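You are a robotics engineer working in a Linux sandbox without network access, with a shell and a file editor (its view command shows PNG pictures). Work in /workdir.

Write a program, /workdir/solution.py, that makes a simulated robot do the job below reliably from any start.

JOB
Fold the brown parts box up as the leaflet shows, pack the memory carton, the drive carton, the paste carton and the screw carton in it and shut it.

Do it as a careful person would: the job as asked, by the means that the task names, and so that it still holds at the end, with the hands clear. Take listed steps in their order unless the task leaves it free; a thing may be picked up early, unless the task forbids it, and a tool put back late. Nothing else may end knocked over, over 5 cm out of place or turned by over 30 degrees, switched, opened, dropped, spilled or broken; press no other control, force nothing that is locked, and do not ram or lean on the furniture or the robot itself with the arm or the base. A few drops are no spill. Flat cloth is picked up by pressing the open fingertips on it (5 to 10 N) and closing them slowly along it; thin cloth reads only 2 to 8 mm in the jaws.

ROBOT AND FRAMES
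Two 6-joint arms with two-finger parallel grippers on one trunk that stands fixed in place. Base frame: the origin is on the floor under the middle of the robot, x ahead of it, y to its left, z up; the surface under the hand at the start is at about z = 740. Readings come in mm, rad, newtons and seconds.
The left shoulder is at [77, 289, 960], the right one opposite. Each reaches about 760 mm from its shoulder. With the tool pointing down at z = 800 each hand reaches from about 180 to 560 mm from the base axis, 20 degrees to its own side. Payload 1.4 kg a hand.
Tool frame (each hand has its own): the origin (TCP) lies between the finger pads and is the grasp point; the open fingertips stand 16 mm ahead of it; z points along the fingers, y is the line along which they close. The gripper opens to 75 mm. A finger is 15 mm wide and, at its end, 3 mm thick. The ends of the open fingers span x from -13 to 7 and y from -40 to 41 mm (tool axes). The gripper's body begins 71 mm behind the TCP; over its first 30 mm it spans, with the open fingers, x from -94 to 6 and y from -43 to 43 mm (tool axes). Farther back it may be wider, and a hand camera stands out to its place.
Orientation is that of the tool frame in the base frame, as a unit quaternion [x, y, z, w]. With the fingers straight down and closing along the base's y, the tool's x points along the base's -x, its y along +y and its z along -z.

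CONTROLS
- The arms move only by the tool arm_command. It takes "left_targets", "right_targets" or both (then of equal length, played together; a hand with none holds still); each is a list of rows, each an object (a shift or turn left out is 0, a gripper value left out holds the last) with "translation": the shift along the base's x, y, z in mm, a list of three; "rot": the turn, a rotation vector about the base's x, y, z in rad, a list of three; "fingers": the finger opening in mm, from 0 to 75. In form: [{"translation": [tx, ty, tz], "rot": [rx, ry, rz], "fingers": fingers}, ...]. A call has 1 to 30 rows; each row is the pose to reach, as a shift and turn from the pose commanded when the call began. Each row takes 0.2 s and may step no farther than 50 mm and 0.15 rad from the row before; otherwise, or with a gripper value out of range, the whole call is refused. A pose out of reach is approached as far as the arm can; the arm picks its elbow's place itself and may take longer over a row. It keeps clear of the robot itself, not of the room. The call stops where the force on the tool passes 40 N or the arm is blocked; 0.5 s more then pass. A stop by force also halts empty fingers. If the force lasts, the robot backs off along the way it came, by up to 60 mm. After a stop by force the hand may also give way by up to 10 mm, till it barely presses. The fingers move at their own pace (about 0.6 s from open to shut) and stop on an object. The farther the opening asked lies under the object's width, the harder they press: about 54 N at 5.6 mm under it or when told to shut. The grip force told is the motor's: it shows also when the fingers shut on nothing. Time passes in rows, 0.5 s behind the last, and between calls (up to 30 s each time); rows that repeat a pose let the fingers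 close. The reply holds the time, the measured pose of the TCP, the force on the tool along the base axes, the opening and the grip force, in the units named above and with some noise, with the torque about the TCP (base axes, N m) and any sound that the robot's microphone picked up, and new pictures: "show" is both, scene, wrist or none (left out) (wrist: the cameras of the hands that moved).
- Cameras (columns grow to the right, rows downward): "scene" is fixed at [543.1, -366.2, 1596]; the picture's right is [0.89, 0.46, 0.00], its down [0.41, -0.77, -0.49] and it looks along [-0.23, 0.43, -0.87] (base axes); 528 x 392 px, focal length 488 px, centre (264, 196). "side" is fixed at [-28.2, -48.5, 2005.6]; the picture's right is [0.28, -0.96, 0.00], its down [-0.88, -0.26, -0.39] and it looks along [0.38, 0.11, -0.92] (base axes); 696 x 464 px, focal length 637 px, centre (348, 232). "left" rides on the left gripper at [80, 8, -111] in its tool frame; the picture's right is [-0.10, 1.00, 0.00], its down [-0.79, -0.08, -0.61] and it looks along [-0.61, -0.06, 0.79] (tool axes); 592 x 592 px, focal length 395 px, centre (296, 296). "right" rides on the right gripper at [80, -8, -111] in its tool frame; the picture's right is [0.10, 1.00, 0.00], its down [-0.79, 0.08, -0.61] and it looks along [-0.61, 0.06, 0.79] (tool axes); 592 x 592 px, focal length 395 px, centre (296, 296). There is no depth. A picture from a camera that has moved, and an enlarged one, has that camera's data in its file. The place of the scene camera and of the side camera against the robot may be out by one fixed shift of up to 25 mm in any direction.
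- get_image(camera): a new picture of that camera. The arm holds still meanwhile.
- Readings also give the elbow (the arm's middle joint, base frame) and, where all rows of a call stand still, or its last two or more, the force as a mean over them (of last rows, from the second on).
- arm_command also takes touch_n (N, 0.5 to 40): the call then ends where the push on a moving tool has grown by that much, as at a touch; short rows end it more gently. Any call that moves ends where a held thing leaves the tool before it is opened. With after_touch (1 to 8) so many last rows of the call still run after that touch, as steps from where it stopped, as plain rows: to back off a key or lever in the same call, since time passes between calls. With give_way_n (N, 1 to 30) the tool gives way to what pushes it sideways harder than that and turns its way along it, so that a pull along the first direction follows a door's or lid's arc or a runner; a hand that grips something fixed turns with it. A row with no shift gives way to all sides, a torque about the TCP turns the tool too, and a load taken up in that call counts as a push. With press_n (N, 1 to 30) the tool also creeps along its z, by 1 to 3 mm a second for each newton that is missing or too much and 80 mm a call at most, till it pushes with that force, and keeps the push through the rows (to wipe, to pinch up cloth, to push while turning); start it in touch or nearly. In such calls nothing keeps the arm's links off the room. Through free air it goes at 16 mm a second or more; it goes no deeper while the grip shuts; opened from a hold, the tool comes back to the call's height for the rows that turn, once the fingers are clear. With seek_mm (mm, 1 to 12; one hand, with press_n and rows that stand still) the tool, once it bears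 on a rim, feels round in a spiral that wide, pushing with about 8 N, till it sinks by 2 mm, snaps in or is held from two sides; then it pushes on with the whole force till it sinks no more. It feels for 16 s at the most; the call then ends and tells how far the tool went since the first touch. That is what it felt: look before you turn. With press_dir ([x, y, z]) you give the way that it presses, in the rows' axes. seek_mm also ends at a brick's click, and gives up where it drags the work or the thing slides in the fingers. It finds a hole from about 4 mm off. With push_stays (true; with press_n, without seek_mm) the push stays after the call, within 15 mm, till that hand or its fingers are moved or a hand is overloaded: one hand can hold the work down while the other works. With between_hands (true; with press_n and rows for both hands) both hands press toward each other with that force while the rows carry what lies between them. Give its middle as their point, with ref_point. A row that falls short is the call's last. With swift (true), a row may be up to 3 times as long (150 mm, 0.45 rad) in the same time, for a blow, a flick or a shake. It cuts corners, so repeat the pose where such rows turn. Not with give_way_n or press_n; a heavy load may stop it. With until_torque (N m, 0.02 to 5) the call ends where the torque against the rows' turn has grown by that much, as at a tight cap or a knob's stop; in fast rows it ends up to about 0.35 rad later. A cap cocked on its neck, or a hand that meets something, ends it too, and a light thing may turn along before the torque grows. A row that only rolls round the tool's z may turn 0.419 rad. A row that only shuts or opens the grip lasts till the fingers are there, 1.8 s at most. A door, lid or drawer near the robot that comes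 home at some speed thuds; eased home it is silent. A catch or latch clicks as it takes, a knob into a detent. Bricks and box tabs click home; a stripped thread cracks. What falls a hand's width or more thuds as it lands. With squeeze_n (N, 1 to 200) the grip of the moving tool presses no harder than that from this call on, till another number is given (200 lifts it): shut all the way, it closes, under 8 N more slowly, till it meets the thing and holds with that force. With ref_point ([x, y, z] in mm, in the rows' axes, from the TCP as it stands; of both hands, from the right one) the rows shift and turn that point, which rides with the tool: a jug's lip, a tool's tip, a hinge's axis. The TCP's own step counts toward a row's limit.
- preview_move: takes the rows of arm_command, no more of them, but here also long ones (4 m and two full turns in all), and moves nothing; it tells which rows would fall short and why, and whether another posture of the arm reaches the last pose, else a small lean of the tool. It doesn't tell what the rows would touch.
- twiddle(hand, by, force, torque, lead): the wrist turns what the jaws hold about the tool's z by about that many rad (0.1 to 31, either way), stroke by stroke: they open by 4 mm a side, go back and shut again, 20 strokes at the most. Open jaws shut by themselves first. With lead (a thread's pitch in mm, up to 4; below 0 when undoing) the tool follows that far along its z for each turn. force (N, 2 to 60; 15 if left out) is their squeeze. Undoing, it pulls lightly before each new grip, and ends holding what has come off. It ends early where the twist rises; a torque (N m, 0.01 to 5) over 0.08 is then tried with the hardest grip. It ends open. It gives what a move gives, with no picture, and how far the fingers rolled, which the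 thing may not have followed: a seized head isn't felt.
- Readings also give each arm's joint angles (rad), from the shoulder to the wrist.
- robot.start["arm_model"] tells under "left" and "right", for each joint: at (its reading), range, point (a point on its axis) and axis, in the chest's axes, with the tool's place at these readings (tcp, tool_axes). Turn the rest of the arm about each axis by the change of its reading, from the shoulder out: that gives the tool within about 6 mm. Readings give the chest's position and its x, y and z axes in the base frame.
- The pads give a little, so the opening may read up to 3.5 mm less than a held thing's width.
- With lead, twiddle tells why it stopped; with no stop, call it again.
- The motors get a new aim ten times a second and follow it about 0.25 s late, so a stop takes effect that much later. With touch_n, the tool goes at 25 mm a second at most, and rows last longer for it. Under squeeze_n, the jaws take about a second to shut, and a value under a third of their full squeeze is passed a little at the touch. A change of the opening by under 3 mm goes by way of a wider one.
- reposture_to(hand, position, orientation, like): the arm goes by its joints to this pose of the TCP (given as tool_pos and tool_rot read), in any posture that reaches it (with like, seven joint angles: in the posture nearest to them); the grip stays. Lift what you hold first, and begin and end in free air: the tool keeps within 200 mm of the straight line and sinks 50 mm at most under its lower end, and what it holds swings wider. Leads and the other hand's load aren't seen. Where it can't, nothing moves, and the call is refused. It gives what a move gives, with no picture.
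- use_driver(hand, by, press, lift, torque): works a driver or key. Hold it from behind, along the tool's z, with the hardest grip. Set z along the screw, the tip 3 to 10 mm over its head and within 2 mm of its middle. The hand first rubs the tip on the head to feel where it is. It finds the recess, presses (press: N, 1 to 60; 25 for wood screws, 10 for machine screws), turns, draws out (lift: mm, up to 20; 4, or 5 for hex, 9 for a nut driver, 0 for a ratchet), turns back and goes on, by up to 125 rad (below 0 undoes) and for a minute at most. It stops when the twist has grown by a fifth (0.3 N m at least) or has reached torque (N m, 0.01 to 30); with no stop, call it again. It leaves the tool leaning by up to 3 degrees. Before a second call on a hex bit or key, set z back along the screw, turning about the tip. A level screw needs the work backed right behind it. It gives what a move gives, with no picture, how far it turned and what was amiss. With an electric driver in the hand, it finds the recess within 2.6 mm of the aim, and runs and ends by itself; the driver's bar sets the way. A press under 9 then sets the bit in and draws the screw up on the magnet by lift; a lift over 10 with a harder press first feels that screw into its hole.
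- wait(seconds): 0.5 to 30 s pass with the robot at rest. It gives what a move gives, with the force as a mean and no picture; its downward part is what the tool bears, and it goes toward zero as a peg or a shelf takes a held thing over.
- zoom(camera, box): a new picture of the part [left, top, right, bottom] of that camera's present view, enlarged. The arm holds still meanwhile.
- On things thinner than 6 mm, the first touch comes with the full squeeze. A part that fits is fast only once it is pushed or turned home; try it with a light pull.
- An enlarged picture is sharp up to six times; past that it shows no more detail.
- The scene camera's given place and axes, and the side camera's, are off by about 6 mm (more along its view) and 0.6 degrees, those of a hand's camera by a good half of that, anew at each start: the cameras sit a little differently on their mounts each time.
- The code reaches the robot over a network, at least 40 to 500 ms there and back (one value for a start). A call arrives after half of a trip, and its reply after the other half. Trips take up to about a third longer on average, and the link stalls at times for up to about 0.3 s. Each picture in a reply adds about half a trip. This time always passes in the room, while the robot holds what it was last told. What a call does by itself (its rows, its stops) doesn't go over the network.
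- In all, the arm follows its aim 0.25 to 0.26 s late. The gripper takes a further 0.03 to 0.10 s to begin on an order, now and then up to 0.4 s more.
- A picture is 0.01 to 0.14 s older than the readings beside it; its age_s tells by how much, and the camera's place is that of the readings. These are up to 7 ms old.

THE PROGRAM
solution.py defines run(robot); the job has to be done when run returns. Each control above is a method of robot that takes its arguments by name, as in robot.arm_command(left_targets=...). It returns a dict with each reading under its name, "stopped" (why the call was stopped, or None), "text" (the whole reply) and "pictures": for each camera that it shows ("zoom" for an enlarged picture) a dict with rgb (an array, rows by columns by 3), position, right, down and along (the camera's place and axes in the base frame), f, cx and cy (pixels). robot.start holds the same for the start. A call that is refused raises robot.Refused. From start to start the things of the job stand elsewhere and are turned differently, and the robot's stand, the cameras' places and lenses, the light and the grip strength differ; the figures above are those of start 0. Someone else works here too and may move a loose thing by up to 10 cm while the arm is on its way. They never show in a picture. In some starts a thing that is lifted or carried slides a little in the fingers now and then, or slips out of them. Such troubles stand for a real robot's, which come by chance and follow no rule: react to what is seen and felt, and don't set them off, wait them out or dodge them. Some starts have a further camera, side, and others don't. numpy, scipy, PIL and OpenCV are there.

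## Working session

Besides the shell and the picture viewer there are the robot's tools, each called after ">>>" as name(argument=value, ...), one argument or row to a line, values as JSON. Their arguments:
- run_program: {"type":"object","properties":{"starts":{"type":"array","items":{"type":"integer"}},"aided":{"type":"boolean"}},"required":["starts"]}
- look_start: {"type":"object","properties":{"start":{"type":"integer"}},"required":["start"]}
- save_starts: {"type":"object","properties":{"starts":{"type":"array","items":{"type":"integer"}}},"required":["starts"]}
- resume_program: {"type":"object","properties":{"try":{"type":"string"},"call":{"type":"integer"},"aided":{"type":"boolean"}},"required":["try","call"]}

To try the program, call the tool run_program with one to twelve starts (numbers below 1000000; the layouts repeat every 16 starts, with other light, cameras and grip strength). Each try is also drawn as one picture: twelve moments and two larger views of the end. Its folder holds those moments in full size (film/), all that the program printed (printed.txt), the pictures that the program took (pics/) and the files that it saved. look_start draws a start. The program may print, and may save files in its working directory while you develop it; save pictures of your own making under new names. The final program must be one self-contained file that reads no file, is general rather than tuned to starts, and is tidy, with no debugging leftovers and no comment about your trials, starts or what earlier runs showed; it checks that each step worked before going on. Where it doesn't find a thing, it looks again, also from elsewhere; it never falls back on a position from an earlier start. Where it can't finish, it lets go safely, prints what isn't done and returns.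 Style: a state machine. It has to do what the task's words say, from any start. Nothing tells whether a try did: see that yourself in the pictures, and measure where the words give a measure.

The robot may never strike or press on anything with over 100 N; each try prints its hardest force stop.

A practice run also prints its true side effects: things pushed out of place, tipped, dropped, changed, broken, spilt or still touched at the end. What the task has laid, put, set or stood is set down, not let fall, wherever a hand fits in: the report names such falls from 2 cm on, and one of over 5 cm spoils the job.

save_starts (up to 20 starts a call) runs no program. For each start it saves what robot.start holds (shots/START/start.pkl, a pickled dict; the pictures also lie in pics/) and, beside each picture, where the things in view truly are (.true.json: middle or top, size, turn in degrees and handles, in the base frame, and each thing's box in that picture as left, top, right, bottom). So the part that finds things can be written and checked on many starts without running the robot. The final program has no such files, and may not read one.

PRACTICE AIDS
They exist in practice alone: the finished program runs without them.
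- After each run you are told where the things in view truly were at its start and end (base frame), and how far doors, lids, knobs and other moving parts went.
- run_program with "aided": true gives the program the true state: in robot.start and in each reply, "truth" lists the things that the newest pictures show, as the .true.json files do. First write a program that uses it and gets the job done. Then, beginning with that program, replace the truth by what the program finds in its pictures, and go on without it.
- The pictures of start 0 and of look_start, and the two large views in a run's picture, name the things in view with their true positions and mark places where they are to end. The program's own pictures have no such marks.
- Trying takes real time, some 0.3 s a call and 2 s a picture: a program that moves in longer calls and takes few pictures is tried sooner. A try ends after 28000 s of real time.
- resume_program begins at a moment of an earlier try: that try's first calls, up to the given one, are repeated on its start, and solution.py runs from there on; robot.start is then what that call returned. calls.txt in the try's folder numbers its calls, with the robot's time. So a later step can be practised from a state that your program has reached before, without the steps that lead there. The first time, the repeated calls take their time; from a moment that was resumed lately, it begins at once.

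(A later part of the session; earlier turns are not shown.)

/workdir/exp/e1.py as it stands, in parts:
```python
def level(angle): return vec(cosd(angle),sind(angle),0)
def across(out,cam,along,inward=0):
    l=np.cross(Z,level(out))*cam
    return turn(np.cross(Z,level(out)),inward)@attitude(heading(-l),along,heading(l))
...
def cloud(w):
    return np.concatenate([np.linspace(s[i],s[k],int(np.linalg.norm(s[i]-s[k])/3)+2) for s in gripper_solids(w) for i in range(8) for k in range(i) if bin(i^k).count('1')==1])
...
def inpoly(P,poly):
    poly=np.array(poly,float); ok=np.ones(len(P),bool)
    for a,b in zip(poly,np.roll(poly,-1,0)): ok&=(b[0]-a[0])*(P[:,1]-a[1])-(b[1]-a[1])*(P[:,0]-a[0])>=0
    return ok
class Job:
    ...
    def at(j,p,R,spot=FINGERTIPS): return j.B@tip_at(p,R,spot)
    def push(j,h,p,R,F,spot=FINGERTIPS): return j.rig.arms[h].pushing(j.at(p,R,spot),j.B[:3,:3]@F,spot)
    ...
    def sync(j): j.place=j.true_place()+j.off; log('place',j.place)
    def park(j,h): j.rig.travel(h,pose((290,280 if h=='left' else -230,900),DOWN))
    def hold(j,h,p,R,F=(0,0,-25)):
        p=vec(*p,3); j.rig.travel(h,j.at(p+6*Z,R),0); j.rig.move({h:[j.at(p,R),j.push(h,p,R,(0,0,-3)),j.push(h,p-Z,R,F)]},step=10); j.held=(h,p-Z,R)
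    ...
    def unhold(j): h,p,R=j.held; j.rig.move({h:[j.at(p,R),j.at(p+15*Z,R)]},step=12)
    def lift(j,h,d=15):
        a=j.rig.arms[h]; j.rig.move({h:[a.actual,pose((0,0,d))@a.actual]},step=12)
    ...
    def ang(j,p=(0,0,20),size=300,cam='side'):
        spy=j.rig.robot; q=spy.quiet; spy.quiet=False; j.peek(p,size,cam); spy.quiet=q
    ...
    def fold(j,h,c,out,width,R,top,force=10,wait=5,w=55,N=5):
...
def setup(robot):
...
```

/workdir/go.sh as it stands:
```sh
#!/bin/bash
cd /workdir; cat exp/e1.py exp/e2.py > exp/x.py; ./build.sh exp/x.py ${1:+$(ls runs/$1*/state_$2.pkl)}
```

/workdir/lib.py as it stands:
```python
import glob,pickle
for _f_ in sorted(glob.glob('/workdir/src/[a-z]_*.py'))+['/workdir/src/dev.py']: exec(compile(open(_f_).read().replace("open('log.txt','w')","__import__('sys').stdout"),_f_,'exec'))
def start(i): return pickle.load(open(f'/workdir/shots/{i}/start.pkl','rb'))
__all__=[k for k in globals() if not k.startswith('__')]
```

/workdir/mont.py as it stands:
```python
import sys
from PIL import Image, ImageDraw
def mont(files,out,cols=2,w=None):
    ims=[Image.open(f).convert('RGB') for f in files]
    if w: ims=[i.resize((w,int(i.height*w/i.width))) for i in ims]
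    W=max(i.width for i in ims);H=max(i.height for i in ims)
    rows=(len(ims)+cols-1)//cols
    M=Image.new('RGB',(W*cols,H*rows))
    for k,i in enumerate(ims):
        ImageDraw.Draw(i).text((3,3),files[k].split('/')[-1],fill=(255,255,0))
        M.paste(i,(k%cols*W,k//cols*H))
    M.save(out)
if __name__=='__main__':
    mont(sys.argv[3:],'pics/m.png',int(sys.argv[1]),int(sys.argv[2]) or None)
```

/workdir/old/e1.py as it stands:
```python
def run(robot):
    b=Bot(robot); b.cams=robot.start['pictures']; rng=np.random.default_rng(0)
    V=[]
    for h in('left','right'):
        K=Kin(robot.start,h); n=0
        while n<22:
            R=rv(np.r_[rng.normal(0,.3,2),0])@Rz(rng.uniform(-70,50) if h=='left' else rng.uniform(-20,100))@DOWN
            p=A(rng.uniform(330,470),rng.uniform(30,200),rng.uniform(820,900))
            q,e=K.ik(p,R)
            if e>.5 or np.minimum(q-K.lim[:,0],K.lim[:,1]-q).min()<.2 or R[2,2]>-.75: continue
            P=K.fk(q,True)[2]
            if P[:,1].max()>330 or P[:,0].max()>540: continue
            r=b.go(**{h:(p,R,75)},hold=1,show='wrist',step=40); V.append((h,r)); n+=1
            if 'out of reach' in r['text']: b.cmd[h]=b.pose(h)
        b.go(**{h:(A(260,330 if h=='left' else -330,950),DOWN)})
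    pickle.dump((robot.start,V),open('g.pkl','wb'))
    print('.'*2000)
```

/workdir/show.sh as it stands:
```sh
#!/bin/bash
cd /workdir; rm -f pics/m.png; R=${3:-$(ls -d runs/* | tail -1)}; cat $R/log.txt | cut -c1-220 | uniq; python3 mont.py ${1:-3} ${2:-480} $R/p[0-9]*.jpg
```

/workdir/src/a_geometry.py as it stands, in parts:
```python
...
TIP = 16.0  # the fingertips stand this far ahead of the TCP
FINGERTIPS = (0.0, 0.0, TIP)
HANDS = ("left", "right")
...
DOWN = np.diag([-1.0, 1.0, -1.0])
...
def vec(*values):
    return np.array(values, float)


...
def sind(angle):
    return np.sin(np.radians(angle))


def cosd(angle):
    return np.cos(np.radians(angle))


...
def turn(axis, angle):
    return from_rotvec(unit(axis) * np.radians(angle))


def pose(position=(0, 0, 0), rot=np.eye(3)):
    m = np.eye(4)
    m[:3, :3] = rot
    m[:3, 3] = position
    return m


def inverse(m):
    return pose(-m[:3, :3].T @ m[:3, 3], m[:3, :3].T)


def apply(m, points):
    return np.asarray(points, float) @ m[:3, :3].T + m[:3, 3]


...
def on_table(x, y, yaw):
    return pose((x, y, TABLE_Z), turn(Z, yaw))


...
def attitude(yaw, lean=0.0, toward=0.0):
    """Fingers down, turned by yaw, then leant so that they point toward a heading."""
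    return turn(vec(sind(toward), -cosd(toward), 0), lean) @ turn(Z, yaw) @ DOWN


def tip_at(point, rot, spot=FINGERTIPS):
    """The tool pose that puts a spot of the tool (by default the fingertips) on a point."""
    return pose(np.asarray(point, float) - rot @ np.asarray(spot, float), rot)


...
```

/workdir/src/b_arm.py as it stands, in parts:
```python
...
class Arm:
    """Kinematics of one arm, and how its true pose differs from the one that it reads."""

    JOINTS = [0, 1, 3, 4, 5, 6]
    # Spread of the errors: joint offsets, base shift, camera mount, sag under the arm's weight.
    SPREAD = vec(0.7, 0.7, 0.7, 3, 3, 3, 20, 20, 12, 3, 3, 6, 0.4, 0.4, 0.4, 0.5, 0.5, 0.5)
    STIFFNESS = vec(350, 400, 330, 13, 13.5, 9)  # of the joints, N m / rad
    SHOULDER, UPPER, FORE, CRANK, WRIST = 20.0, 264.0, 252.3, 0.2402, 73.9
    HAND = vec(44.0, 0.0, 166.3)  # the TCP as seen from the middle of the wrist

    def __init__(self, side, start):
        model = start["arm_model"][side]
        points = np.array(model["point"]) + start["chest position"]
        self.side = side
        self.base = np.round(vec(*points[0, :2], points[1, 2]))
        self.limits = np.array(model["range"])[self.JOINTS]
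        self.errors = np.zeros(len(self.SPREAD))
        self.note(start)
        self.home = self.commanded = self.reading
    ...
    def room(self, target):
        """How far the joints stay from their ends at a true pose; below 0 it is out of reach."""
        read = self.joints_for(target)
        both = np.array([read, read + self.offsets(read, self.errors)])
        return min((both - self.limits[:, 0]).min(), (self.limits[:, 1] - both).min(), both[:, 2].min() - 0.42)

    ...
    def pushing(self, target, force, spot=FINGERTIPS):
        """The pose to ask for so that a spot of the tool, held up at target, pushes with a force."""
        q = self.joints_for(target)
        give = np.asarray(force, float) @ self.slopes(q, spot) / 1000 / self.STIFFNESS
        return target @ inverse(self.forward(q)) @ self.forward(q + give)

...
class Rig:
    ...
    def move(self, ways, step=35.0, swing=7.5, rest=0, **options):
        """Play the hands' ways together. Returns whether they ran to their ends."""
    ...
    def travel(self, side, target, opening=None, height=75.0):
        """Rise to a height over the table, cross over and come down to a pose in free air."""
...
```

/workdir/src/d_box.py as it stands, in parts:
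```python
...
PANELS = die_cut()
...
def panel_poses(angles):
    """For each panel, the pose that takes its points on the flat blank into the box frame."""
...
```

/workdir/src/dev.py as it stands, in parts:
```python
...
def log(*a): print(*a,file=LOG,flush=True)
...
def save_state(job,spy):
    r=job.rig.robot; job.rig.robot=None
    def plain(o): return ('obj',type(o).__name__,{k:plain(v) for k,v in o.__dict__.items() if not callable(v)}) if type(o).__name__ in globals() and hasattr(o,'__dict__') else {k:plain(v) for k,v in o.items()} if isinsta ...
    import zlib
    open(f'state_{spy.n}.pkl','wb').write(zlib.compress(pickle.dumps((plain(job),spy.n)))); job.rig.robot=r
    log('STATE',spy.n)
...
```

View /workdir/pics/m.png

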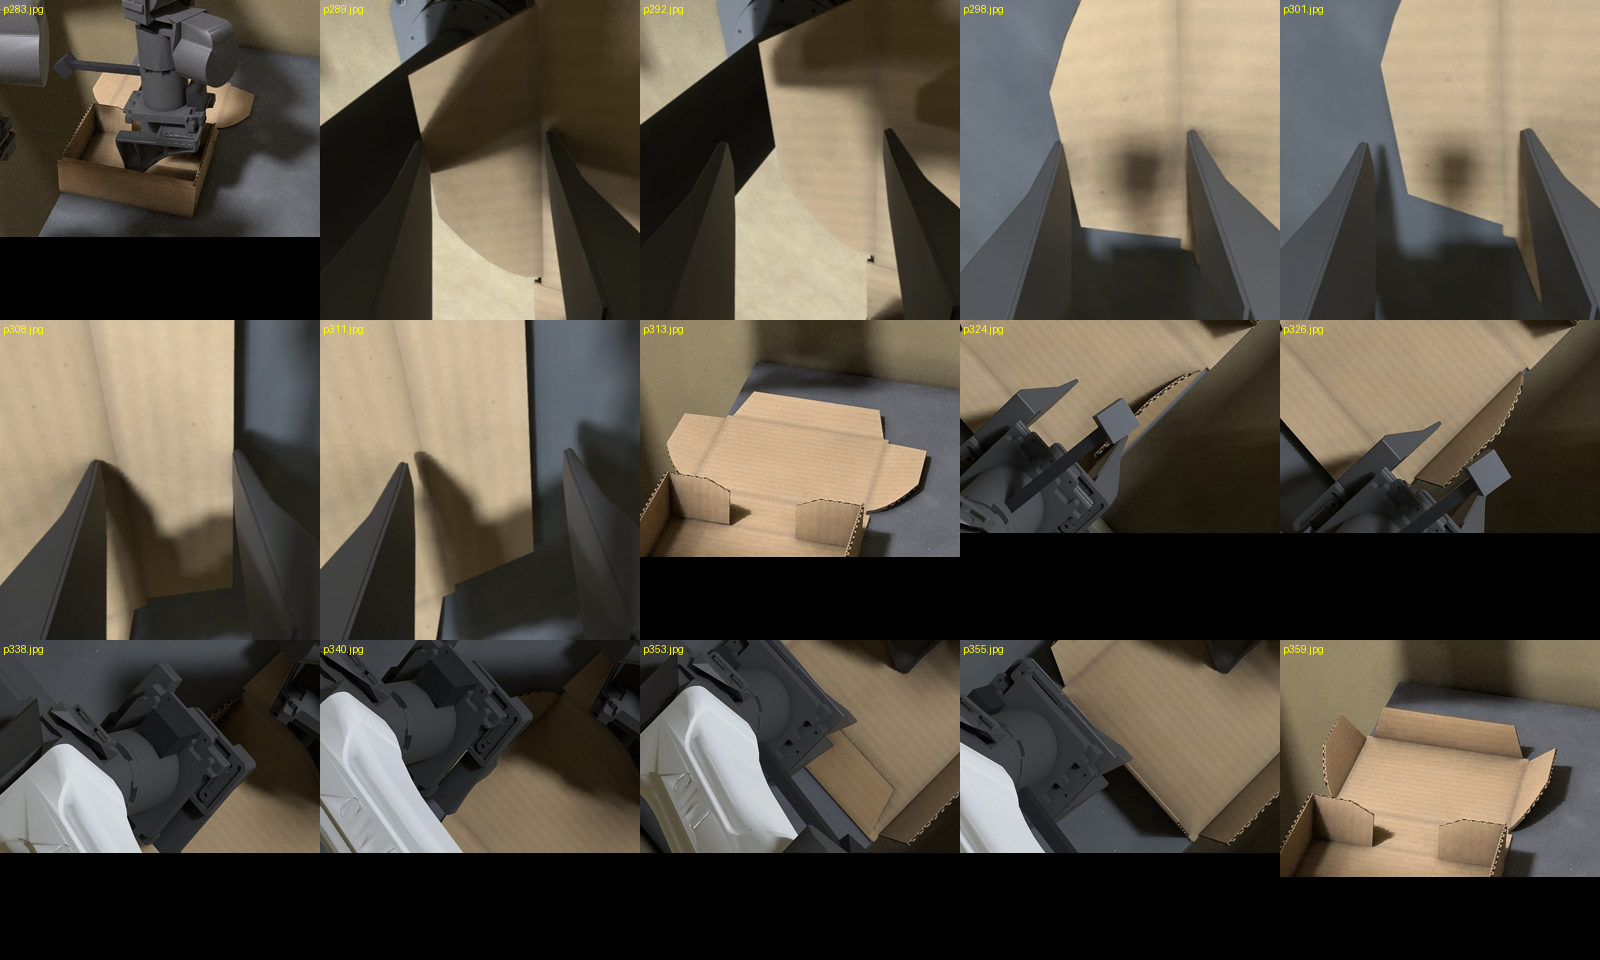

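```bash
cd /workdir
cat > exp/e3.py <<'E'
def face(j,h,name,angles,local,R,f=0,gap=0,w=0):
    P=panel_poses(angles)[name]; p=apply(P,(*local,0)); n=P[:3,2]
    L=apply(inverse(P)@tip_at(p,R),cloud(w)); L=L[inpoly(L,PANELS[name][3])]
    return j.push(h,p-n*(L[:,2].max()+gap),R,n*f)
def back_wall(j):
    rig=j.rig; h='left'; j.hold('right',(0,-5),attitude(40,30,75),(0,0,-20))
    def grip(t,up=0):
        P=panel_poses({'back wall':0.6*t,'lid':0.4*t,'lid flap':99})['lid flap']
        return j.at(apply(P,(0,253+26+up,1.5)),turn(X,t*0.8+5)@DOWN)
    rig.travel(h,grip(0),24); rig.move({h:[0]},squeeze_n=12); rig.move({h:[grip(t) for t in (10,20,30,42)]},step=15); rig.robot.wait(seconds=2); j.ang((0,150,40),300,'scene')
    rig.move({h:[grip(30),grip(20)]},step=15); rig.move({h:[30,30,grip(20,30)]},squeeze_n=200); j.ang((0,150,40),300,'scene')
def lid_up(j):
    rig=j.rig; h='left'; R=attitude(0,40,-80)
    def pt(b,l,d,f=1.5,gap=0): return face(j,h,'lid',{'back wall':b,'lid':l},(0,121+d),R,f,gap)
    rig.travel(h,j.at((0,275,8),R),0,height=130)
    rig.move({h:[j.at((0,240,8),R)]+[pt(*x) for x in ((18,10,100),(30,14,90),(42,16,70),(55,14,45,2),(70,12,20,3),(82,10,5,4),(92,10,0,6))]},step=15)
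    rig.robot.wait(seconds=4); j.ang((0,70,80),300,'scene')
    rig.move({h:[pt(75,10,5,0),pt(55,10,30,0,5),pt(42,8,100,0,10),pt(42,8,130,0,25)]},step=15); j.ang((0,70,80),300,'scene')
def shut(j,start=(50,10,52),wing=102):
    rig=j.rig; S={'left':(1,'right lid wing',attitude(-10,25,-135)),'right':(-1,'left lid wing',attitude(90,36,20))}
    fix={h:np.zeros(3) for h in S}
    def pt(h,b,l,w,f,gap=0):
        su,name,R=S[h]; P=panel_poses({'back wall':b,'lid':l,name:w})[name]; p=apply(P,(su*(81.5+28),221,0))+su*X*(gap+(6 if su>0 else 3))
        return j.push(h,p+fix[h],R,-su*X*f),p
    def both(*xs,**kw): rig.move({h:[pt(h,*x)[0] for x in xs] for h in S},**kw)
    b,l,w=start
    for h in S: rig.travel(h,pt(h,b,l,w,0,22)[0],0,height=215)
    j.ang((0,70,80),330,'scene')
    both((b,l,w,0),(b+3,l+4,75,4),(b+8,l+10,wing,7),step=8); j.ang((0,70,80),330,'scene')
    for xs in ([(70,28,wing,7),(80,34,wing,7)],[(90,36,wing,7)],[(93,50,wing,7),(93,64,wing,7)]):
        both(*xs,step=10); j.ang((0,30,60),300,'scene'); err={}
        for h in S:
            a=rig.arms[h]; got=apply(inverse(j.B)@a.actual,FINGERTIPS); got=got+0.25*(got-apply(inverse(j.B)@a.aim,FINGERTIPS)); err[h]=got-pt(h,*xs[-1])[1]
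            fix[h]=fix[h]-err[h]*(1,0,0)
        log('err',err)
    both((93,64,80,0,15),step=10); j.ang((0,30,60),300,'scene')
E
cat > exp/e2.py <<'E'
def run(robot):
    j,spy=setup(robot); rig=j.rig; spy.quiet=True
    back_wall(j); lid_up(j); j.unhold(); j.sync(); save_state(j,spy); spy.quiet=False
    shut(j); rig.travel('left',pose((290,280,950),DOWN),height=170); j.sync(); save_state(j,spy)
    h='right'; R=attitude(50,20,50)
    rig.travel(h,face(j,h,'lid',{'back wall':85,'lid':50},(0,230),R,0,10),height=170)
    for l,f in ((72,3),(82,4),(90,10)):
        rig.move({h:[face(j,h,'lid',{'back wall':88,'lid':l},(0,230),R,f)]},step=8); j.ang((0,0,40),260,'scene')
    rig.robot.wait(seconds=10); j.lift(h,40); j.ang((0,0,40),260,'scene'); j.park(h); rig.robot.wait(seconds=20); j.ang((0,0,40),260,'scene')
E
sed -i 's/exp\/e1.py exp\/e2.py/exp\/e1.py exp\/e3.py exp\/e2.py/' go.sh; ./go.sh 058 360; python3 dry.py
```

```text
Traceback (most recent call last):
  File "/workdir/solution.py", line 875, in run
    shut(j); rig.travel('left',pose((290,280,950),DOWN),height=170); j.sync(); save_state(j,spy)
    ~~~~^^^
  File "/workdir/solution.py", line 862, in shut
    for h in S: rig.travel(h,pt(h,b,l,w,0,22)[0],0,height=215)
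                ~~~~~~~~~~^^^^^^^^^^^^^^^^^^^^^^^^^^^^^^^^^^^^
  File "/workdir/solution.py", line 329, in travel
    if not self.move({side: way}):
           ~~~~~~~~~^^^^^^^^^^^^^
  File "/workdir/solution.py", line 274, in move
    rows = self.rows(ways, step, swing)
  File "/workdir/solution.py", line 267, in rows
    raise Trouble(f"the {side} hand can't reach {np.round(target[:3, 3])}")
<run_path>.Trouble: the left hand can't reach [474. 255. 960.]
```

```bash
cd /workdir; cat > /tmp/t.py <<'E'
import sys; sys.path.insert(0,'/workdir')
from srch import *
B=on_table(435,60,0)
def path(su):
    name='right lid wing' if su>0 else 'left lid wing'
    out=[]
    for b,l,w,f,g in ((50,10,52,0,25),(58,20,102,7,5),(90,36,102,7,5),(93,64,102,7,5),(93,64,80,0,20)):
        out.append((apply(panel_poses({'back wall':b,'lid':l,name:w})[name],(su*109.5,221,0))+su*g*X,-su*f*X))
    return out
for h in HANDS:
  for su in (1,-1):
    a=A[h]; res=[]
    for yaw in range(-135,181,45):
        r=[]
        for iu in (-20,0,12,25,40):
            for iv in (-40,-20,0,20,40,55):
                R=turn(X,iv)@turn(Y,su*iu)@attitude(yaw)
                m=min(min(a.room(B@tip_at(p,R)),a.room(a.pushing(B@tip_at(p,R),F))) for p,F in path(su))
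                if m>0.1: r.append((iu,iv))
        if r: print(h,su,yaw,{iu:[v for u,v in r if u==iu] for iu in sorted({u for u,v in r})})
print(path(1))
E
python3 /tmp/t.py
```

```text
left 1 -90 {-20: [-40, -20, 0], 0: [-40]}
left 1 -45 {-20: [-40, -20]}
left 1 0 {-20: [-40, -20, 0]}
left 1 45 {-20: [-40, -20, 0]}
left 1 90 {0: [-40, -20]}
left -1 -135 {-20: [0], 0: [0, 20], 12: [-20, 0, 20], 25: [-40, -20, 0, 20, 40], 40: [-20, 0, 20, 40, 55]}
left -1 -90 {-20: [-40, -20], 0: [-40, -20, 0], 12: [-40, -20, 0, 20], 25: [-40, -20, 0, 20, 40], 40: [-40, -20, 0, 20, 40]}
left -1 -45 {-20: [-40, -20], 0: [-40, -20, 0], 12: [-40, -20, 0, 20], 25: [-40, -20, 0, 20], 40: [-40, -20, 0, 20, 40]}
left -1 0 {-20: [-40, -20], 0: [-40, -20, 0], 12: [-40, -20, 0, 20], 25: [-40, -20, 0, 20, 40], 40: [-40, -20, 0, 20, 40]}
left -1 45 {-20: [-40, -20], 0: [-40, -20, 0, 20], 12: [-40, -20, 0, 20], 25: [-40, -20, 0, 20, 40], 40: [-40, -20, 0, 20, 40]}
left -1 90 {-20: [-40, -20]}
right 1 -45 {-20: [55]}
right 1 90 {-20: [55]}
right 1 135 {-20: [55]}
right -1 -45 {-20: [40, 55], 0: [20, 40, 55], 12: [20, 40], 25: [0, 20], 40: [0, 20]}
right -1 0 {-20: [40, 55], 0: [20, 40, 55], 12: [20, 40, 55], 25: [20, 40, 55], 40: [0, 20, 40, 55]}
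right -1 45 {-20: [55], 0: [40, 55], 12: [20, 40, 55], 25: [20, 40, 55], 40: [20, 40, 55]}
right -1 90 {-20: [40, 55], 0: [40, 55], 12: [20, 40, 55], 25: [20, 40, 55], 40: [20, 40, 55]}
right -1 135 {-20: [40, 55], 0: [20, 40, 55], 12: [20, 40, 55], 25: [20, 40, 55], 40: [20, 40, 55]}
right -1 180 {25: [55], 40: [55]}
[(array([124.9, 135. , 136.6]), array([0., 0., 0.])), (array([ 82.1,  91.4, 147.1]), array([-7., -0., -0.])), (array([ 82.1,  -9.7, 115.6]), array([-7., -0., -0.])), (array([ 82.1, -34. ,  64.5]), array([-7., -0., -0.])), (array([107.8, -33.8,  64.9]), array([0., 0., 0.]))]
```

```bash
cd /workdir; cat >> exp/e3.py <<'E'
def carry(j,h,goal):
    rig=j.rig; a=rig.arms[h]; R=across(-90,-1,-20,0); G=tip_at((0,-68,24),R)
    rig.travel(h,j.B@G,30); rig.move({h:[0]},squeeze_n=30)
    rig.move({h:[on_table(*p)@G for p in np.linspace(j.place,goal,8)[1:]]},step=15,swing=5)
    rig.move({h:[30,30]},squeeze_n=200); j.place=vec(*goal); j.lift(h,45); j.sync()
E
sed -i "s/attitude(-10,25,-135)/attitude(-90,36,200)/; s/attitude(90,36,20))}/attitude(-90,36,0))}/; s/height=215/height=150/" exp/e3.py
sed -i "s/j.unhold(); j.sync(); save_state/j.park('left'); j.unhold(); j.sync(); save_state(j,spy); carry(j,'right',(455,50,55)); j.park('right'); save_state/; s/R=attitude(50,20,50)/R=attitude(0,20,0)/" exp/e2.py;  ./go.sh 058 360; python3 dry.py
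```

```text
Traceback (most recent call last):
  File "/workdir/solution.py", line 880, in run
    shut(j); rig.travel('left',pose((290,280,950),DOWN),height=170); j.sync(); save_state(j,spy)
    ~~~~^^^
  File "/workdir/solution.py", line 866, in shut
    both(*xs,step=10); j.ang((0,30,60),300,'scene'); err={}
    ~~~~^^^^^^^^^^^^^
  File "/workdir/solution.py", line 860, in both
    def both(*xs,**kw): rig.move({h:[pt(h,*x)[0] for x in xs] for h in S},**kw)
                        ~~~~~~~~^^^^^^^^^^^^^^^^^^^^^^^^^^^^^^^^^^^^^^^^^^^^^^^
  File "/workdir/solution.py", line 274, in move
    rows = self.rows(ways, step, swing)
  File "/workdir/solution.py", line 267, in rows
    raise Trouble(f"the {side} hand can't reach {np.round(target[:3, 3])}")
<run_path>.Trouble: the left hand can't reach [479. 123. 893.]
```

```bash
cd /workdir; sed -i "s/(455,50,55)/(450,40,70)/" exp/e2.py; sed -i "s/attitude(-90,36,200)/attitude(-90,38,210)/" exp/e3.py;  ./go.sh 058 360; python3 dry.py
```

```text
dry ok 412
```

>>> resume_program(
  try="058_start3",
  call=360,
  aided=true,
)

```text
start 3: the program crashed; ended at 689 s after 11 calls; force stops 0; side effects: parcel is still touched; picture: runs/059_start3/film.png
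truly, at the start (base frame, mm): brown parts box middle [459.0, 149.0, 741.0], turned -1.0 degrees; memory carton middle [562.0, -151.0, 749.0], turned 95.0 degrees; brown parts box inside top [459.0, 151.0, 743.0], turned -1.0 degrees; drive carton middle [674.0, -203.0, 749.0], turned 27.0 degrees; paste carton middle [597.0, -272.0, 750.0], turned 3.0 degrees; screw carton middle [416.0, -141.0, 750.0], turned 48.0 degrees; yellow tray middle [455.0, -330.0, 752.0], turned -90.0 degrees; brown parts box left side middle [347.0, 151.0, 741.0], turned to -0.0 degrees (shut 90.0, open 0.0); brown parts box left front ear middle [346.0, 53.0, 741.0], turned to -0.0 degrees (shut 90.0, open 0.0); thumb screw middle [433.0, -440.0, 789.0], turned -90.0 degrees; brown parts box left back ear middle [349.0, 247.0, 741.0], turned to 0.0 degrees (shut 90.0, open 0.0); brown parts box front wall middle [457.0, 53.0, 741.0], turned to -0.0 degrees (shut 90.0, open 0.0); thumb screw middle [517.0, -440.0, 789.0], turned -90.0 degrees; brown parts box inner wall middle [457.0, -2.0, 741.0], turned to 0.0 degrees (shut 90.0, open 0.0); brown parts box wall top middle [457.0, 25.0, 741.0], turned to -0.0 degrees (shut 90.0, open 0.0); cracked fan middle [565.0, -335.0, 747.0], turned -82.0 degrees
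truly, at the end (base frame, mm): brown parts box middle [437.0, 65.0, 741.0], turned 1.0 degrees; memory carton middle [562.0, -151.0, 749.0], turned 95.0 degrees; brown parts box inside top [437.0, 67.0, 743.0], turned 1.0 degrees; drive carton middle [674.0, -203.0, 749.0], turned 27.0 degrees; paste carton middle [597.0, -272.0, 750.0], turned 3.0 degrees; screw carton middle [416.0, -141.0, 750.0], turned 48.0 degrees; brown parts box inner wall middle [438.0, 1.0, 767.0], turned to 98.7 degrees (shut 90.0, open 0.0); brown parts box front wall middle [438.0, -6.0, 766.0], turned to 89.5 degrees (shut 90.0, open 0.0); brown parts box wall top middle [438.0, -3.0, 791.0], turned to 80.4 degrees (shut 90.0, open 0.0); brown parts box left front ear middle [382.0, -4.0, 765.0], turned to 89.6 degrees (shut 90.0, open 0.0); brown parts box left side middle [351.0, 64.0, 766.0], turned to 91.5 degrees (shut 90.0, open 0.0); brown parts box right side middle [523.0, 67.0, 766.0], turned to 91.6 degrees (shut 90.0, open 0.0); brown parts box left back ear middle [377.0, 133.0, 765.0], turned to 90.1 degrees (shut 90.0, open 0.0); brown parts box right back ear middle [494.0, 134.0, 765.0], turned to 90.7 degrees (shut 90.0, open 0.0); brown parts box lid flap middle [433.0, 314.0, 779.0], turned to 95.3 degrees (shut 90.0, open 0.0); brown parts box back wall middle [435.0, 162.0, 744.0], turned to 6.3 degrees (shut 90.0, open 0.0)
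truly, parts that move: brown parts box left side turns from 90 (shut) to 0 (open) degrees: -0 at the start, -0 to 91.6 on the way, 91.5 at the end; brown parts box left front ear turns from 90 (shut) to 0 (open) degrees: -0 at the start, -0 to 89.6 on the way, 89.6 at the end; brown parts box left back ear turns from 90 (shut) to 0 (open) degrees: 0 at the start, 0 to 99.1 on the way, 90.1 at the end; brown parts box front wall turns from 90 (shut) to 0 (open) degrees: -0 at the start, -0 to 89.5 on the way, 89.5 at the end; brown parts box inner wall turns from 90 (shut) to 0 (open) degrees: 0 at the start, 0 to 98.7 on the way, 98.7 at the end; brown parts box wall top turns from 90 (shut) to 0 (open) degrees: -0 at the start, -0 to 80.4 on the way, 80.4 at the end; brown parts box back wall turns from 90 (shut) to 0 (open) degrees: 0.4 at the start, -0.2 to 6.3 on the way, 6.3 at the end; brown parts box right back ear turns from 90 (shut) to 0 (open) degrees: 90.7 at the start, 90.2 to 99.3 on the way, 90.7 at the end
Traceback (most recent call last):
  File "solution.py", line 879, in run
    back_wall(j); lid_up(j); j.park('left'); j.unhold(); j.sync(); save_state(j,spy); carry(j,'right',(450,40,70)); j.park('right'); save_state(j,spy); spy.quiet=False
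                  ~~~~~~^^^
  File "solution.py", line 850, in lid_up
    rig.travel(h,j.at((0,275,8),R),0,height=130)
    ~~~~~~~~~~^^^^^^^^^^^^^^^^^^^^^^^^^^^^^^^^^^
  File "solution.py", line 330, in travel
    raise Trouble(f"the {side} hand was stopped on its way")
<run_path>.Trouble: the left hand was stopped on its way
```

```bash
cd /workdir; ./show.sh 5 320
```

```text
 #367 T LS=92 RS=92 LF=90 LB=90 RB=91 FW=90 WT=80 IW=99 LID=14 FL=91 (436,63,741,1,0)
 #370 T LS=92 RS=92 LF=90 LB=90 RB=91 FW=90 WT=80 IW=99 FL=95 (436,63,741,1,0)
   !#371 the left forearm leant on something, up to 25 N
   !#371 stopped in row 11 (left hand): the arm was blocked (forearm on something outside); the commanded pose is now the measured one
```

View /workdir/pics/m.png

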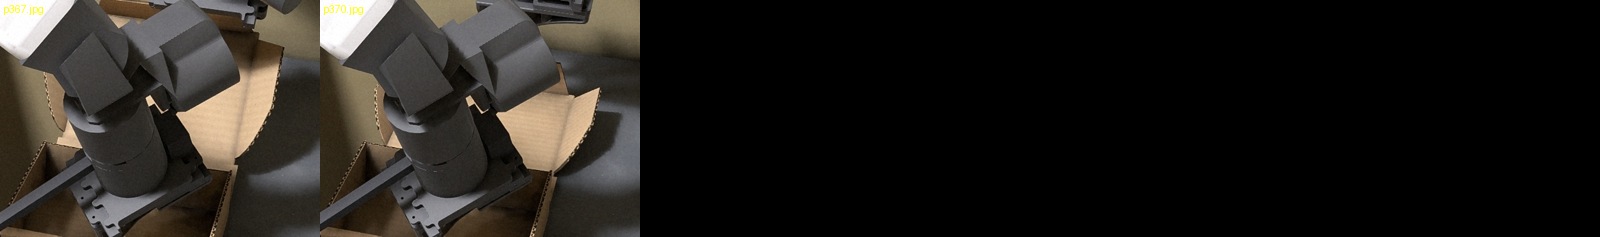

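```bash
cd /workdir; python3 - <<'E'
s=open('src/b_arm.py').read()
s=s.replace("""        return min((both - self.limits[:, 0]).min(), (self.limits[:, 1] - both).min(), both[:, 2].min() - 0.42)""",
"""        return min((both - self.limits[:, 0]).min(), (self.limits[:, 1] - both).min(), both[:, 2].min() - 0.42,
                   (self.WALL - apply(target, -self.HAND)[1]) / 200)""")
s=s.replace("""as seen from the middle of the wrist
""","""as seen from the middle of the wrist
    WALL = 372.0  # the wrist goes no farther left than this, where the room's wall may be near
""")
open('src/b_arm.py','w').write(s)
s=open('exp/e3.py').read()
s=s.replace("(10,20,30,42)","(10,20,30,45,60,70)").replace("[grip(30),grip(20)]","[grip(55),grip(35)]").replace("grip(20,30)","grip(35,30)")
s=s.replace("j.hold('right',(0,-5),attitude(40,30,75),(0,0,-20))","j.hold('right',(0,-5),attitude(40,36,80),(0,0,-20))")
s=s.replace("""    rig.travel(h,j.at((0,275,8),R),0,height=130)
    rig.move({h:[j.at((0,240,8),R)]+[pt(*x) for x in ((18,10,100),(30,14,90),""","""    rig.travel(h,j.at((0,275,50),attitude(-30,5,-80)),0,height=150)
    rig.move({h:[j.at((0,230,50),attitude(-30,25,-80))]+[pt(*x) for x in ((30,14,85),""").replace("R=attitude(0,40,-80)","R=attitude(-10,36,-80)")
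open('exp/e3.py','w').write(s)
E
./go.sh 058 360; python3 dry.py
```

```text
Traceback (most recent call last):
  File "/workdir/dry.py", line 24, in <module>
    try: run(m); print('dry ok',m.n)
         ~~~^^^
  File "/workdir/solution.py", line 881, in run
    back_wall(j); lid_up(j); j.park('left'); j.unhold(); j.sync(); save_state(j,spy); carry(j,'right',(450,40,70)); j.park('right'); save_state(j,spy); spy.quiet=False
    ~~~~~~~~~^^^
  File "/workdir/solution.py", line 847, in back_wall
    rig.travel(h,grip(0),24); rig.move({h:[0]},squeeze_n=12); rig.move({h:[grip(t) for t in (10,20,30,45,60,70)]},step=15); rig.robot.wait(seconds=2); j.ang((0,150,40),300,'scene')
                                                              ~~~~~~~~^^^^^^^^^^^^^^^^^^^^^^^^^^^^^^^^^^^^^^^^^^^^^^^^^^^^
  File "/workdir/solution.py", line 276, in move
    rows = self.rows(ways, step, swing)
  File "/workdir/solution.py", line 269, in rows
    raise Trouble(f"the {side} hand can't reach {np.round(target[:3, 3])}")
<run_path>.Trouble: the left hand can't reach [432. 204. 904.]
```

```bash
cd /workdir; python3 - <<'E'
s=open('exp/e3.py').read()
s=s.replace("(10,20,30,45,60,70)","(10,20,30,42)").replace("[grip(55),grip(35)]","[grip(30),grip(20)]").replace("grip(35,30)","grip(20,30)")
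s=s.replace("def lid_up(j):","""    def pad(b,l,lean,depth,f=1.5,gap=0):
        R=across(90,1,0,lean); C=apply(panel_poses({'back wall':b,'lid':l})['lid'],(0,254.5,0))+gap*Y
        return j.push(h,C+depth*R@Z,R,(0,-f,0.5*f),(0,np.sign((R@Y)[1])*37,TIP))
    rig.travel(h,pad(6,0,8,12,0,8),74,height=100)
    rig.move({h:[pad(*x) for x in ((6,0,8,12,2),(15,8,12,18,2.5),(25,15,18,22,2),(35,22,24,25),(45,28,20,25),(55,33,10,25))]},step=12); rig.robot.wait(seconds=3); j.ang((0,150,60),330,'side')
    rig.move({h:[pad(*x,0,8) for x in ((40,22,20,25),(28,14,18,20),(22,10,15,10),(22,10,15,-50))]},step=15); j.ang((0,150,60),330,'side')
def lid_up(j):""")
s=s.replace("j.at((0,275,50),attitude(-30,5,-80)),0,height=150","j.at((0,250,75),attitude(-30,15,-80)),0,height=160").replace("[j.at((0,230,50),attitude(-30,25,-80))]+","")
open('exp/e3.py','w').write(s)
E
./go.sh 058 360; python3 dry.py
```

```text
Traceback (most recent call last):
  File "/workdir/dry.py", line 24, in <module>
    try: run(m); print('dry ok',m.n)
         ~~~^^^
  File "/workdir/solution.py", line 887, in run
    back_wall(j); lid_up(j); j.park('left'); j.unhold(); j.sync(); save_state(j,spy); carry(j,'right',(450,40,70)); j.park('right'); save_state(j,spy); spy.quiet=False
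                  ~~~~~~^^^
  File "/workdir/solution.py", line 861, in lid_up
    rig.move({h:[pt(75,10,5,0),pt(55,10,30,0,5),pt(42,8,100,0,10),pt(42,8,130,0,25)]},step=15); j.ang((0,70,80),300,'scene')
    ~~~~~~~~^^^^^^^^^^^^^^^^^^^^^^^^^^^^^^^^^^^^^^^^^^^^^^^^^^^^^^^^^^^^^^^^^^^^^^^^^^^^^^^^^^
  File "/workdir/solution.py", line 276, in move
    rows = self.rows(ways, step, swing)
  File "/workdir/solution.py", line 269, in rows
    raise Trouble(f"the {side} hand can't reach {np.round(target[:3, 3])}")
<run_path>.Trouble: the left hand can't reach [430. 288. 868.]
```

```bash
cd /workdir; sed -i "s/pt(42,8,100,0,10),pt(42,8,130,0,25)/pt(42,8,70,0,10),j.at((0,235,130),attitude(0,25,-30))/" exp/e3.py; sed -i "s/def park(j,h): j.rig.travel(h,pose((290,280 if h=='left' else -230,900),DOWN))/def park(j,h): j.rig.travel(h,pose((290,300 if h=='left' else -230,900),DOWN))/" exp/e1.py; ./go.sh 058 360; python3 dry.py
```

```text
dry ok 418
```

>>> resume_program(
  try="058_start3",
  call=360,
  aided=true,
)

```text
start 3: the program crashed; ended at 754 s after 47 calls; force stops 0; side effects: none; picture: runs/060_start3/film.png
truly, at the start (base frame, mm): brown parts box middle [459.0, 149.0, 741.0], turned -1.0 degrees; memory carton middle [562.0, -151.0, 749.0], turned 95.0 degrees; brown parts box inside top [459.0, 151.0, 743.0], turned -1.0 degrees; drive carton middle [674.0, -203.0, 749.0], turned 27.0 degrees; paste carton middle [597.0, -272.0, 750.0], turned 3.0 degrees; screw carton middle [416.0, -141.0, 750.0], turned 48.0 degrees; yellow tray middle [455.0, -330.0, 752.0], turned -90.0 degrees; brown parts box left side middle [347.0, 151.0, 741.0], turned to -0.0 degrees (shut 90.0, open 0.0); brown parts box left front ear middle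 [346.0, 53.0, 741.0], turned to -0.0 degrees (shut 90.0, open 0.0); thumb screw middle [433.0, -440.0, 789.0], turned -90.0 degrees; brown parts box left back ear middle [349.0, 247.0, 741.0], turned to 0.0 degrees (shut 90.0, open 0.0); brown parts box front wall middle [457.0, 53.0, 741.0], turned to -0.0 degrees (shut 90.0, open 0.0); thumb screw middle [517.0, -440.0, 789.0], turned -90.0 degrees; brown parts box inner wall middle [457.0, -2.0, 741.0], turned to 0.0 degrees (shut 90.0, open 0.0); brown parts box wall top middle [457.0, 25.0, 741.0], turned to -0.0 degrees (shut 90.0, open 0.0); cracked fan middle [565.0, -335.0, 747.0], turned -82.0 degrees
truly, at the end (base frame, mm): brown parts box middle [675.0, -45.0, 795.0], turned 69.0 degrees; memory carton middle [562.0, -151.0, 749.0], turned 95.0 degrees; brown parts box inside top [672.0, -44.0, 794.0], turned 69.0 degrees; drive carton middle [674.0, -203.0, 749.0], turned 27.0 degrees; paste carton middle [597.0, -272.0, 750.0], turned 3.0 degrees; screw carton middle [416.0, -141.0, 750.0], turned 48.0 degrees; brown parts box left lid wing middle [497.0, -76.0, 784.0], turned to 56.4 degrees (shut 90.0, open 0.0); brown parts box lid flap middle [480.0, 29.0, 812.0], turned to 99.4 degrees (shut 90.0, open 0.0); brown parts box lid middle [527.0, 12.0, 768.0], turned to 23.9 degrees (shut 90.0, open 0.0); brown parts box left back ear middle [594.0, -77.0, 760.0], turned to 89.2 degrees (shut 90.0, open 0.0); brown parts box left side middle [627.0, -119.0, 811.0], turned to 91.4 degrees (shut 90.0, open 0.0); brown parts box back wall middle [606.0, -19.0, 742.0], turned to 47.4 degrees (shut 90.0, open 0.0); brown parts box right lid wing middle [563.0, 99.0, 782.0], turned to 48.5 degrees (shut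 90.0, open 0.0); brown parts box right back ear middle [636.0, 32.0, 760.0], turned to 89.8 degrees (shut 90.0, open 0.0); brown parts box wall top middle [683.0, -49.0, 879.0], turned to 80.5 degrees (shut 90.0, open 0.0); brown parts box inner wall middle [697.0, -54.0, 860.0], turned to 98.6 degrees (shut 90.0, open 0.0)
truly, parts that move: brown parts box left side turns from 90 (shut) to 0 (open) degrees: -0 at the start, -0 to 91.5 on the way, 91.4 at the end; brown parts box left front ear turns from 90 (shut) to 0 (open) degrees: -0 at the start, -0 to -0 on the way, -0 at the end; brown parts box left back ear turns from 90 (shut) to 0 (open) degrees: 0 at the start, 0 to 90.5 on the way, 89.2 at the end; brown parts box front wall turns from 90 (shut) to 0 (open) degrees: -0 at the start, -0 to 89.8 on the way, 89.5 at the end; brown parts box inner wall turns from 90 (shut) to 0 (open) degrees: 0 at the start, 0 to 99.5 on the way, 98.6 at the end; brown parts box wall top turns from 90 (shut) to 0 (open) degrees: -0 at the start, -0 to 81 on the way, 80.5 at the end; brown parts box left lid wing turns from 90 (shut) to 0 (open) degrees: 56.3 at the start, 56.2 to 70.1 on the way, 56.4 at the end; brown parts box lid flap turns from 90 (shut) to 0 (open) degrees: 99.1 at the start, 91.9 to 119 on the way, 99.4 at the end
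Traceback (most recent call last):
  File "solution.py", line 890, in run
    rig.travel(h,face(j,h,'lid',{'back wall':85,'lid':50},(0,230),R,0,10),height=170)
    ~~~~~~~~~~^^^^^^^^^^^^^^^^^^^^^^^^^^^^^^^^^^^^^^^^^^^^^^^^^^^^^^^^^^^^^^^^^^^^^^^
  File "solution.py", line 331, in travel
    if not self.move({side: way}):
           ~~~~~~~~~^^^^^^^^^^^^^
  File "solution.py", line 276, in move
    rows = self.rows(ways, step, swing)
  File "solution.py", line 269, in rows
    raise Trouble(f"the {side} hand can't reach {np.round(target[:3, 3])}")
<run_path>.Trouble: the right hand can't reach [555. -87. 890.]
```

```bash
cd /workdir; ./show.sh 5 320
```

```text
 #367 T LS=92 RS=92 LB=90 RB=91 FW=90 WT=80 IW=99 BW=26 LID=14 FL=92 (436,63,741,1,0)
 #370 T LS=92 RS=92 LB=90 RB=91 FW=90 WT=80 IW=99 BW=6 FL=95 (436,63,741,1,0)
 #374 T LS=92 RS=92 LB=90 RB=91 FW=90 WT=80 IW=98 BW=44 LID=50 FL=95 (436,63,741,1,0)
 #376 T LS=92 RS=92 LB=90 RB=91 FW=90 WT=80 IW=98 BW=19 LID=24 FL=95 (436,63,741,1,0)
 #380 T LS=92 RS=92 LB=90 RB=91 FW=90 WT=81 IW=98 BW=91 LID=26 FL=119 (437,61,741,1,0)
 #382 T LS=91 RS=92 LB=90 RB=91 FW=90 WT=81 IW=98 BW=46 LID=27 FL=100 (437,61,741,1,0)
place [434.9  62.2   1.2]
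STATE 385
place [448.9  40.2  68.9]
STATE 392
 #393 737s l tip(128.8,135.0,136.1) lag(0,1,-0) F(-0,-0,2) g0.0/37
 #394 739s r tip(-126.4,133.6,136.8) lag(1,-2,0) F(-0,-0,2) g0.0/38
 #395 T LS=91 RS=92 LB=90 RB=91 WT=80 BW=45 LID=27 FL=100 LW=56 RW=48 (451,40,741,69,0)
 #396 743s l tip(83.0,92.3,147.8) lag(10,12,-7) F(-1,7,0) g0.0/37
 #396 743s r tip(-78.3,93.4,149.3) lag(-13,-13,-14) F(-7,-9,-0) g0.0/39
 #397 T LS=91 RS=92 LB=90 RB=90 WT=80 BW=47 LID=31 FL=100 LW=68 RW=54 (492,27,742,68,1)
 #398 745s l tip(83.2,15.2,132.0) lag(10,14,-6) F(-5,9,2) g0.0/37
 #398 745s r tip(-77.1,13.7,134.1) lag(-9,-12,-10) F(-10,-8,1) g0.0/39
 #399 T LS=91 RS=92 LB=90 RB=90 WT=80 BW=36 LID=50 FL=100 LW=66 RW=54 (576,-4,753,69,9)
err {'left': array([ 4.4, -0.2,  0. ]), 'right': array([-0.7,  0.7,  1.2])}
 #400 746s l tip(80.4,-9.5,116.1) lag(12,15,-7) F(-4,9,-1) g0.0/37
 #400 746s r tip(-78.2,-9.6,117.8) lag(-10,-13,-11) F(-8,-10,1) g0.0/38
 #401 T LS=91 RS=92 LB=90 RB=90 WT=80 BW=39 LID=44 FL=100 LW=69 RW=54 (625,-26,766,69,20)
err {'left': array([ 2.1, -1.3, -1.4]), 'right': array([-2.2,  1.3, -0.7])}
 #402 748s l tip(78.5,-32.3,64.6) lag(11,16,-7) F(-6,9,2) g0.0/37
 #402 748s r tip(-78.2,-33.9,65.4) lag(-10,-15,-12) F(-8,-9,2) g0.0/38
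 #403 T LS=91 RS=92 LB=89 RB=90 WT=80 BW=48 LID=36 FL=100 LW=70 RW=54 (675,-45,795,69,47)
err {'left': array([ 0.3,  0.6, -1.9]), 'right': array([-2.6,  1.2, -2.3])}
 #404 750s l tip(101.0,-35.8,66.2) lag(1,-2,1) F(-5,1,2) g0.0/37
 #404 750s r tip(-99.6,-33.7,64.9) lag(0,1,0) F(4,1,-2) g0.0/38
 #405 T LS=91 RS=92 LB=89 RB=90 WT=80 BW=47 LID=24 FL=99 LW=56 RW=48 (675,-45,795,69,48)
 #406 754s l tip(165.4,232.2,192.5) lag(2,-2,-1) F(4,-0,0) g0.0/37
place [672.9 -44.8  68.9]
STATE 407
```

View /workdir/pics/m.png

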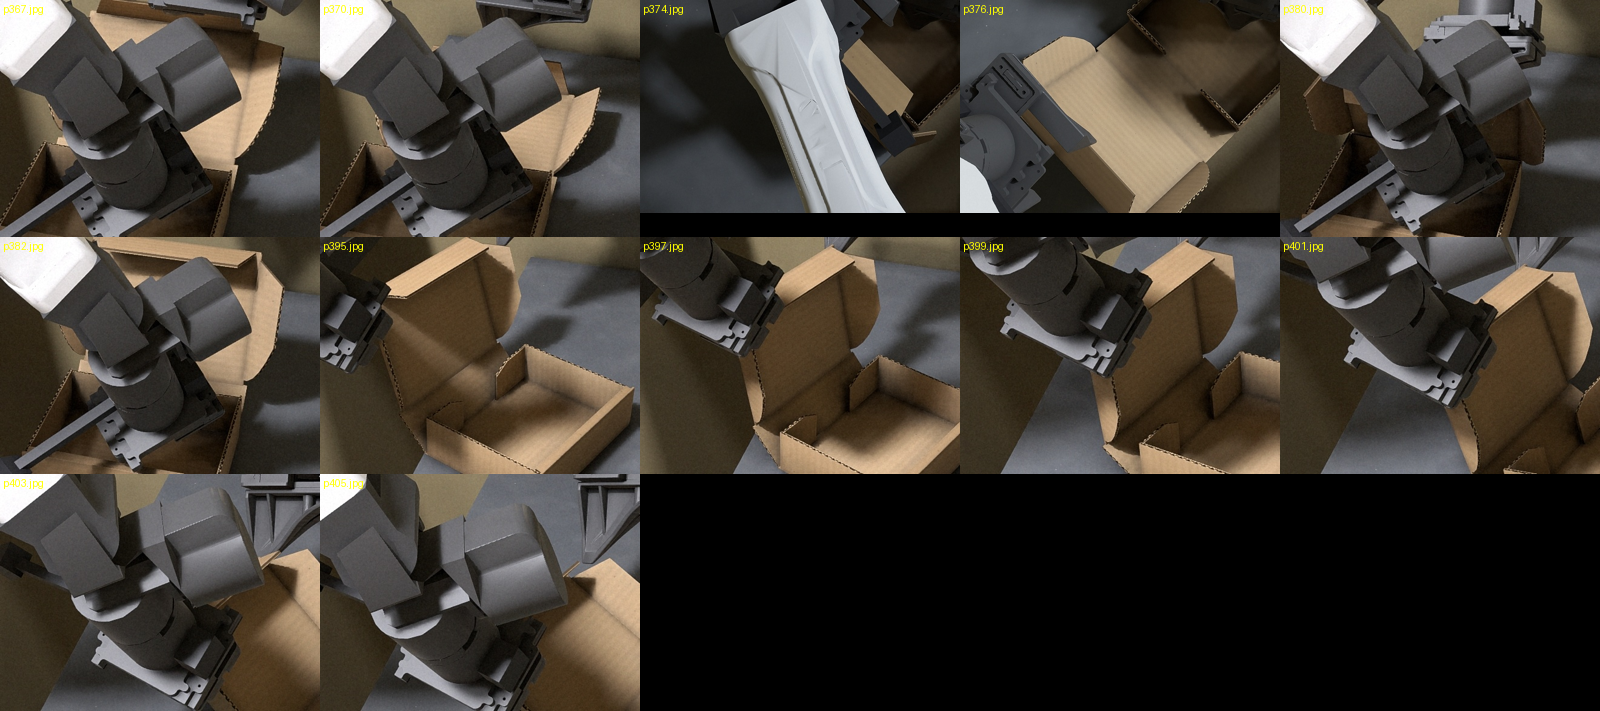

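```bash
cd /workdir
python3 - <<'E'
s=open('exp/e3.py').read()
a=s.index("    def grip("); b=s.index("    def pad(")
s=s[:a]+s[b:]
a=s.index("    def pad("); b=s.index("def lid_up")
s=s[:a]+'''    def pad(b,l,lean,depth,f=1.5,gap=0):
        R=across(90,1,0,lean); C=apply(panel_poses({'back wall':b,'lid':l,'lid flap':56})['lid flap'],(0,294,0))+gap*Y
        return j.push(h,C+depth*R@Z,R,(0,-f,1 if f else 0),(0,np.sign((R@Y)[1])*30,TIP))
    rig.travel(h,pad(0,0,6,18,0,10),60,height=80)
    rig.move({h:[pad(*x) for x in ((0,0,8,16,1.5),(12,6,14,20,1.5),(24,14,22,30,1.2),(36,20,30,45,1),(46,24,30,55,1))]},step=12); rig.robot.wait(seconds=3); j.ang((0,150,60),330,'side')
    rig.move({h:[pad(*x,0,8) for x in ((34,16,26,45),(22,10,20,35),(16,8,12,20),(16,8,12,-50))]},step=15); j.ang((0,150,60),330,'side')
'''+s[b:]
open('exp/e3.py','w').write(s)
E
cat > exp/e2.py <<'E'
def press(j,c,out,R,top=163,f=8):
    rig=j.rig; h='left'; o=level(out); w=30; s=np.sign((R@Y)@o); c=vec(*c,1.5)
    spot=(5*np.sign(-(R@X)[2].round(2)),s*w/2,TIP)
    def arc(t,f,r=31):
        rad=o*cosd(t)+Z*sind(t); tan=-o*sind(t)+Z*cosd(t)
        return j.push(h,c+r*rad-1.5*tan,R,tan*f,spot)
    rig.travel(h,arc(25,0,42),w)
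    rig.move({h:[arc(t,3) for t in (55,70,90,105,120,135,150)]+[arc(top,f)]},step=12)
    rig.robot.wait(seconds=5); j.ang(c,260)
    rig.move({h:[arc(150,3)]+[arc(t,0) for t in (130,115,100,85,70)]},step=16)
def run(robot):
    j,spy=setup(robot); rig=j.rig; spy.quiet=True
    j.fold('left',(0,253),90,41,across(90,1,0,8),100,5,2,w=25)
    press(j,(-81.5,212),180,across(180,1,25,6))
    j.park('left'); j.unhold(); j.hold('right',(-40,150),attitude(20,45,90),(0,0,-25))
    press(j,(81.5,215),0,across(0,1,-28,6))
    j.park('left'); j.unhold(); j.park('right'); j.ang((0,200,20),300,'scene'); j.sync(); carry(j,'right',(435,45,0)); save_state(j,spy)
    back_wall(j); lid_up(j); j.park('left'); j.unhold(); j.park('right'); j.ang((0,100,60),300,'scene'); j.sync(); save_state(j,spy)
E
./go.sh 058 345; python3 dry.py
```

```text
Traceback (most recent call last):
  File "/workdir/solution.py", line 892, in run
    j.fold('left',(0,253),90,41,across(90,1,0,8),100,5,2,w=25)
    ~~~~~~^^^^^^^^^^^^^^^^^^^^^^^^^^^^^^^^^^^^^^^^^^^^^^^^^^^^
  File "/workdir/solution.py", line 764, in fold
    rig.travel(h,j.at(p+6*o+8*Z,R,spot),w,height=65)
    ~~~~~~~~~~^^^^^^^^^^^^^^^^^^^^^^^^^^^^^^^^^^^^^^
  File "/workdir/solution.py", line 331, in travel
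    if not self.move({side: way}):
           ~~~~~~~~~^^^^^^^^^^^^^
  File "/workdir/solution.py", line 276, in move
    rows = self.rows(ways, step, swing)
  File "/workdir/solution.py", line 269, in rows
    raise Trouble(f"the {side} hand can't reach {np.round(target[:3, 3])}")
<run_path>.Trouble: the left hand can't reach [429. 354. 821.]
```

```bash
cd /workdir; sed -i "s/across(90,1,0,8),100/across(90,1,0,4),100/" exp/e2.py; sed -i "s/^def run(robot):/def run(robot):\n    Arm.WALL=395/" exp/e2.py; ./go.sh 058 345; python3 dry.py
```

```text
dry ok 397
```

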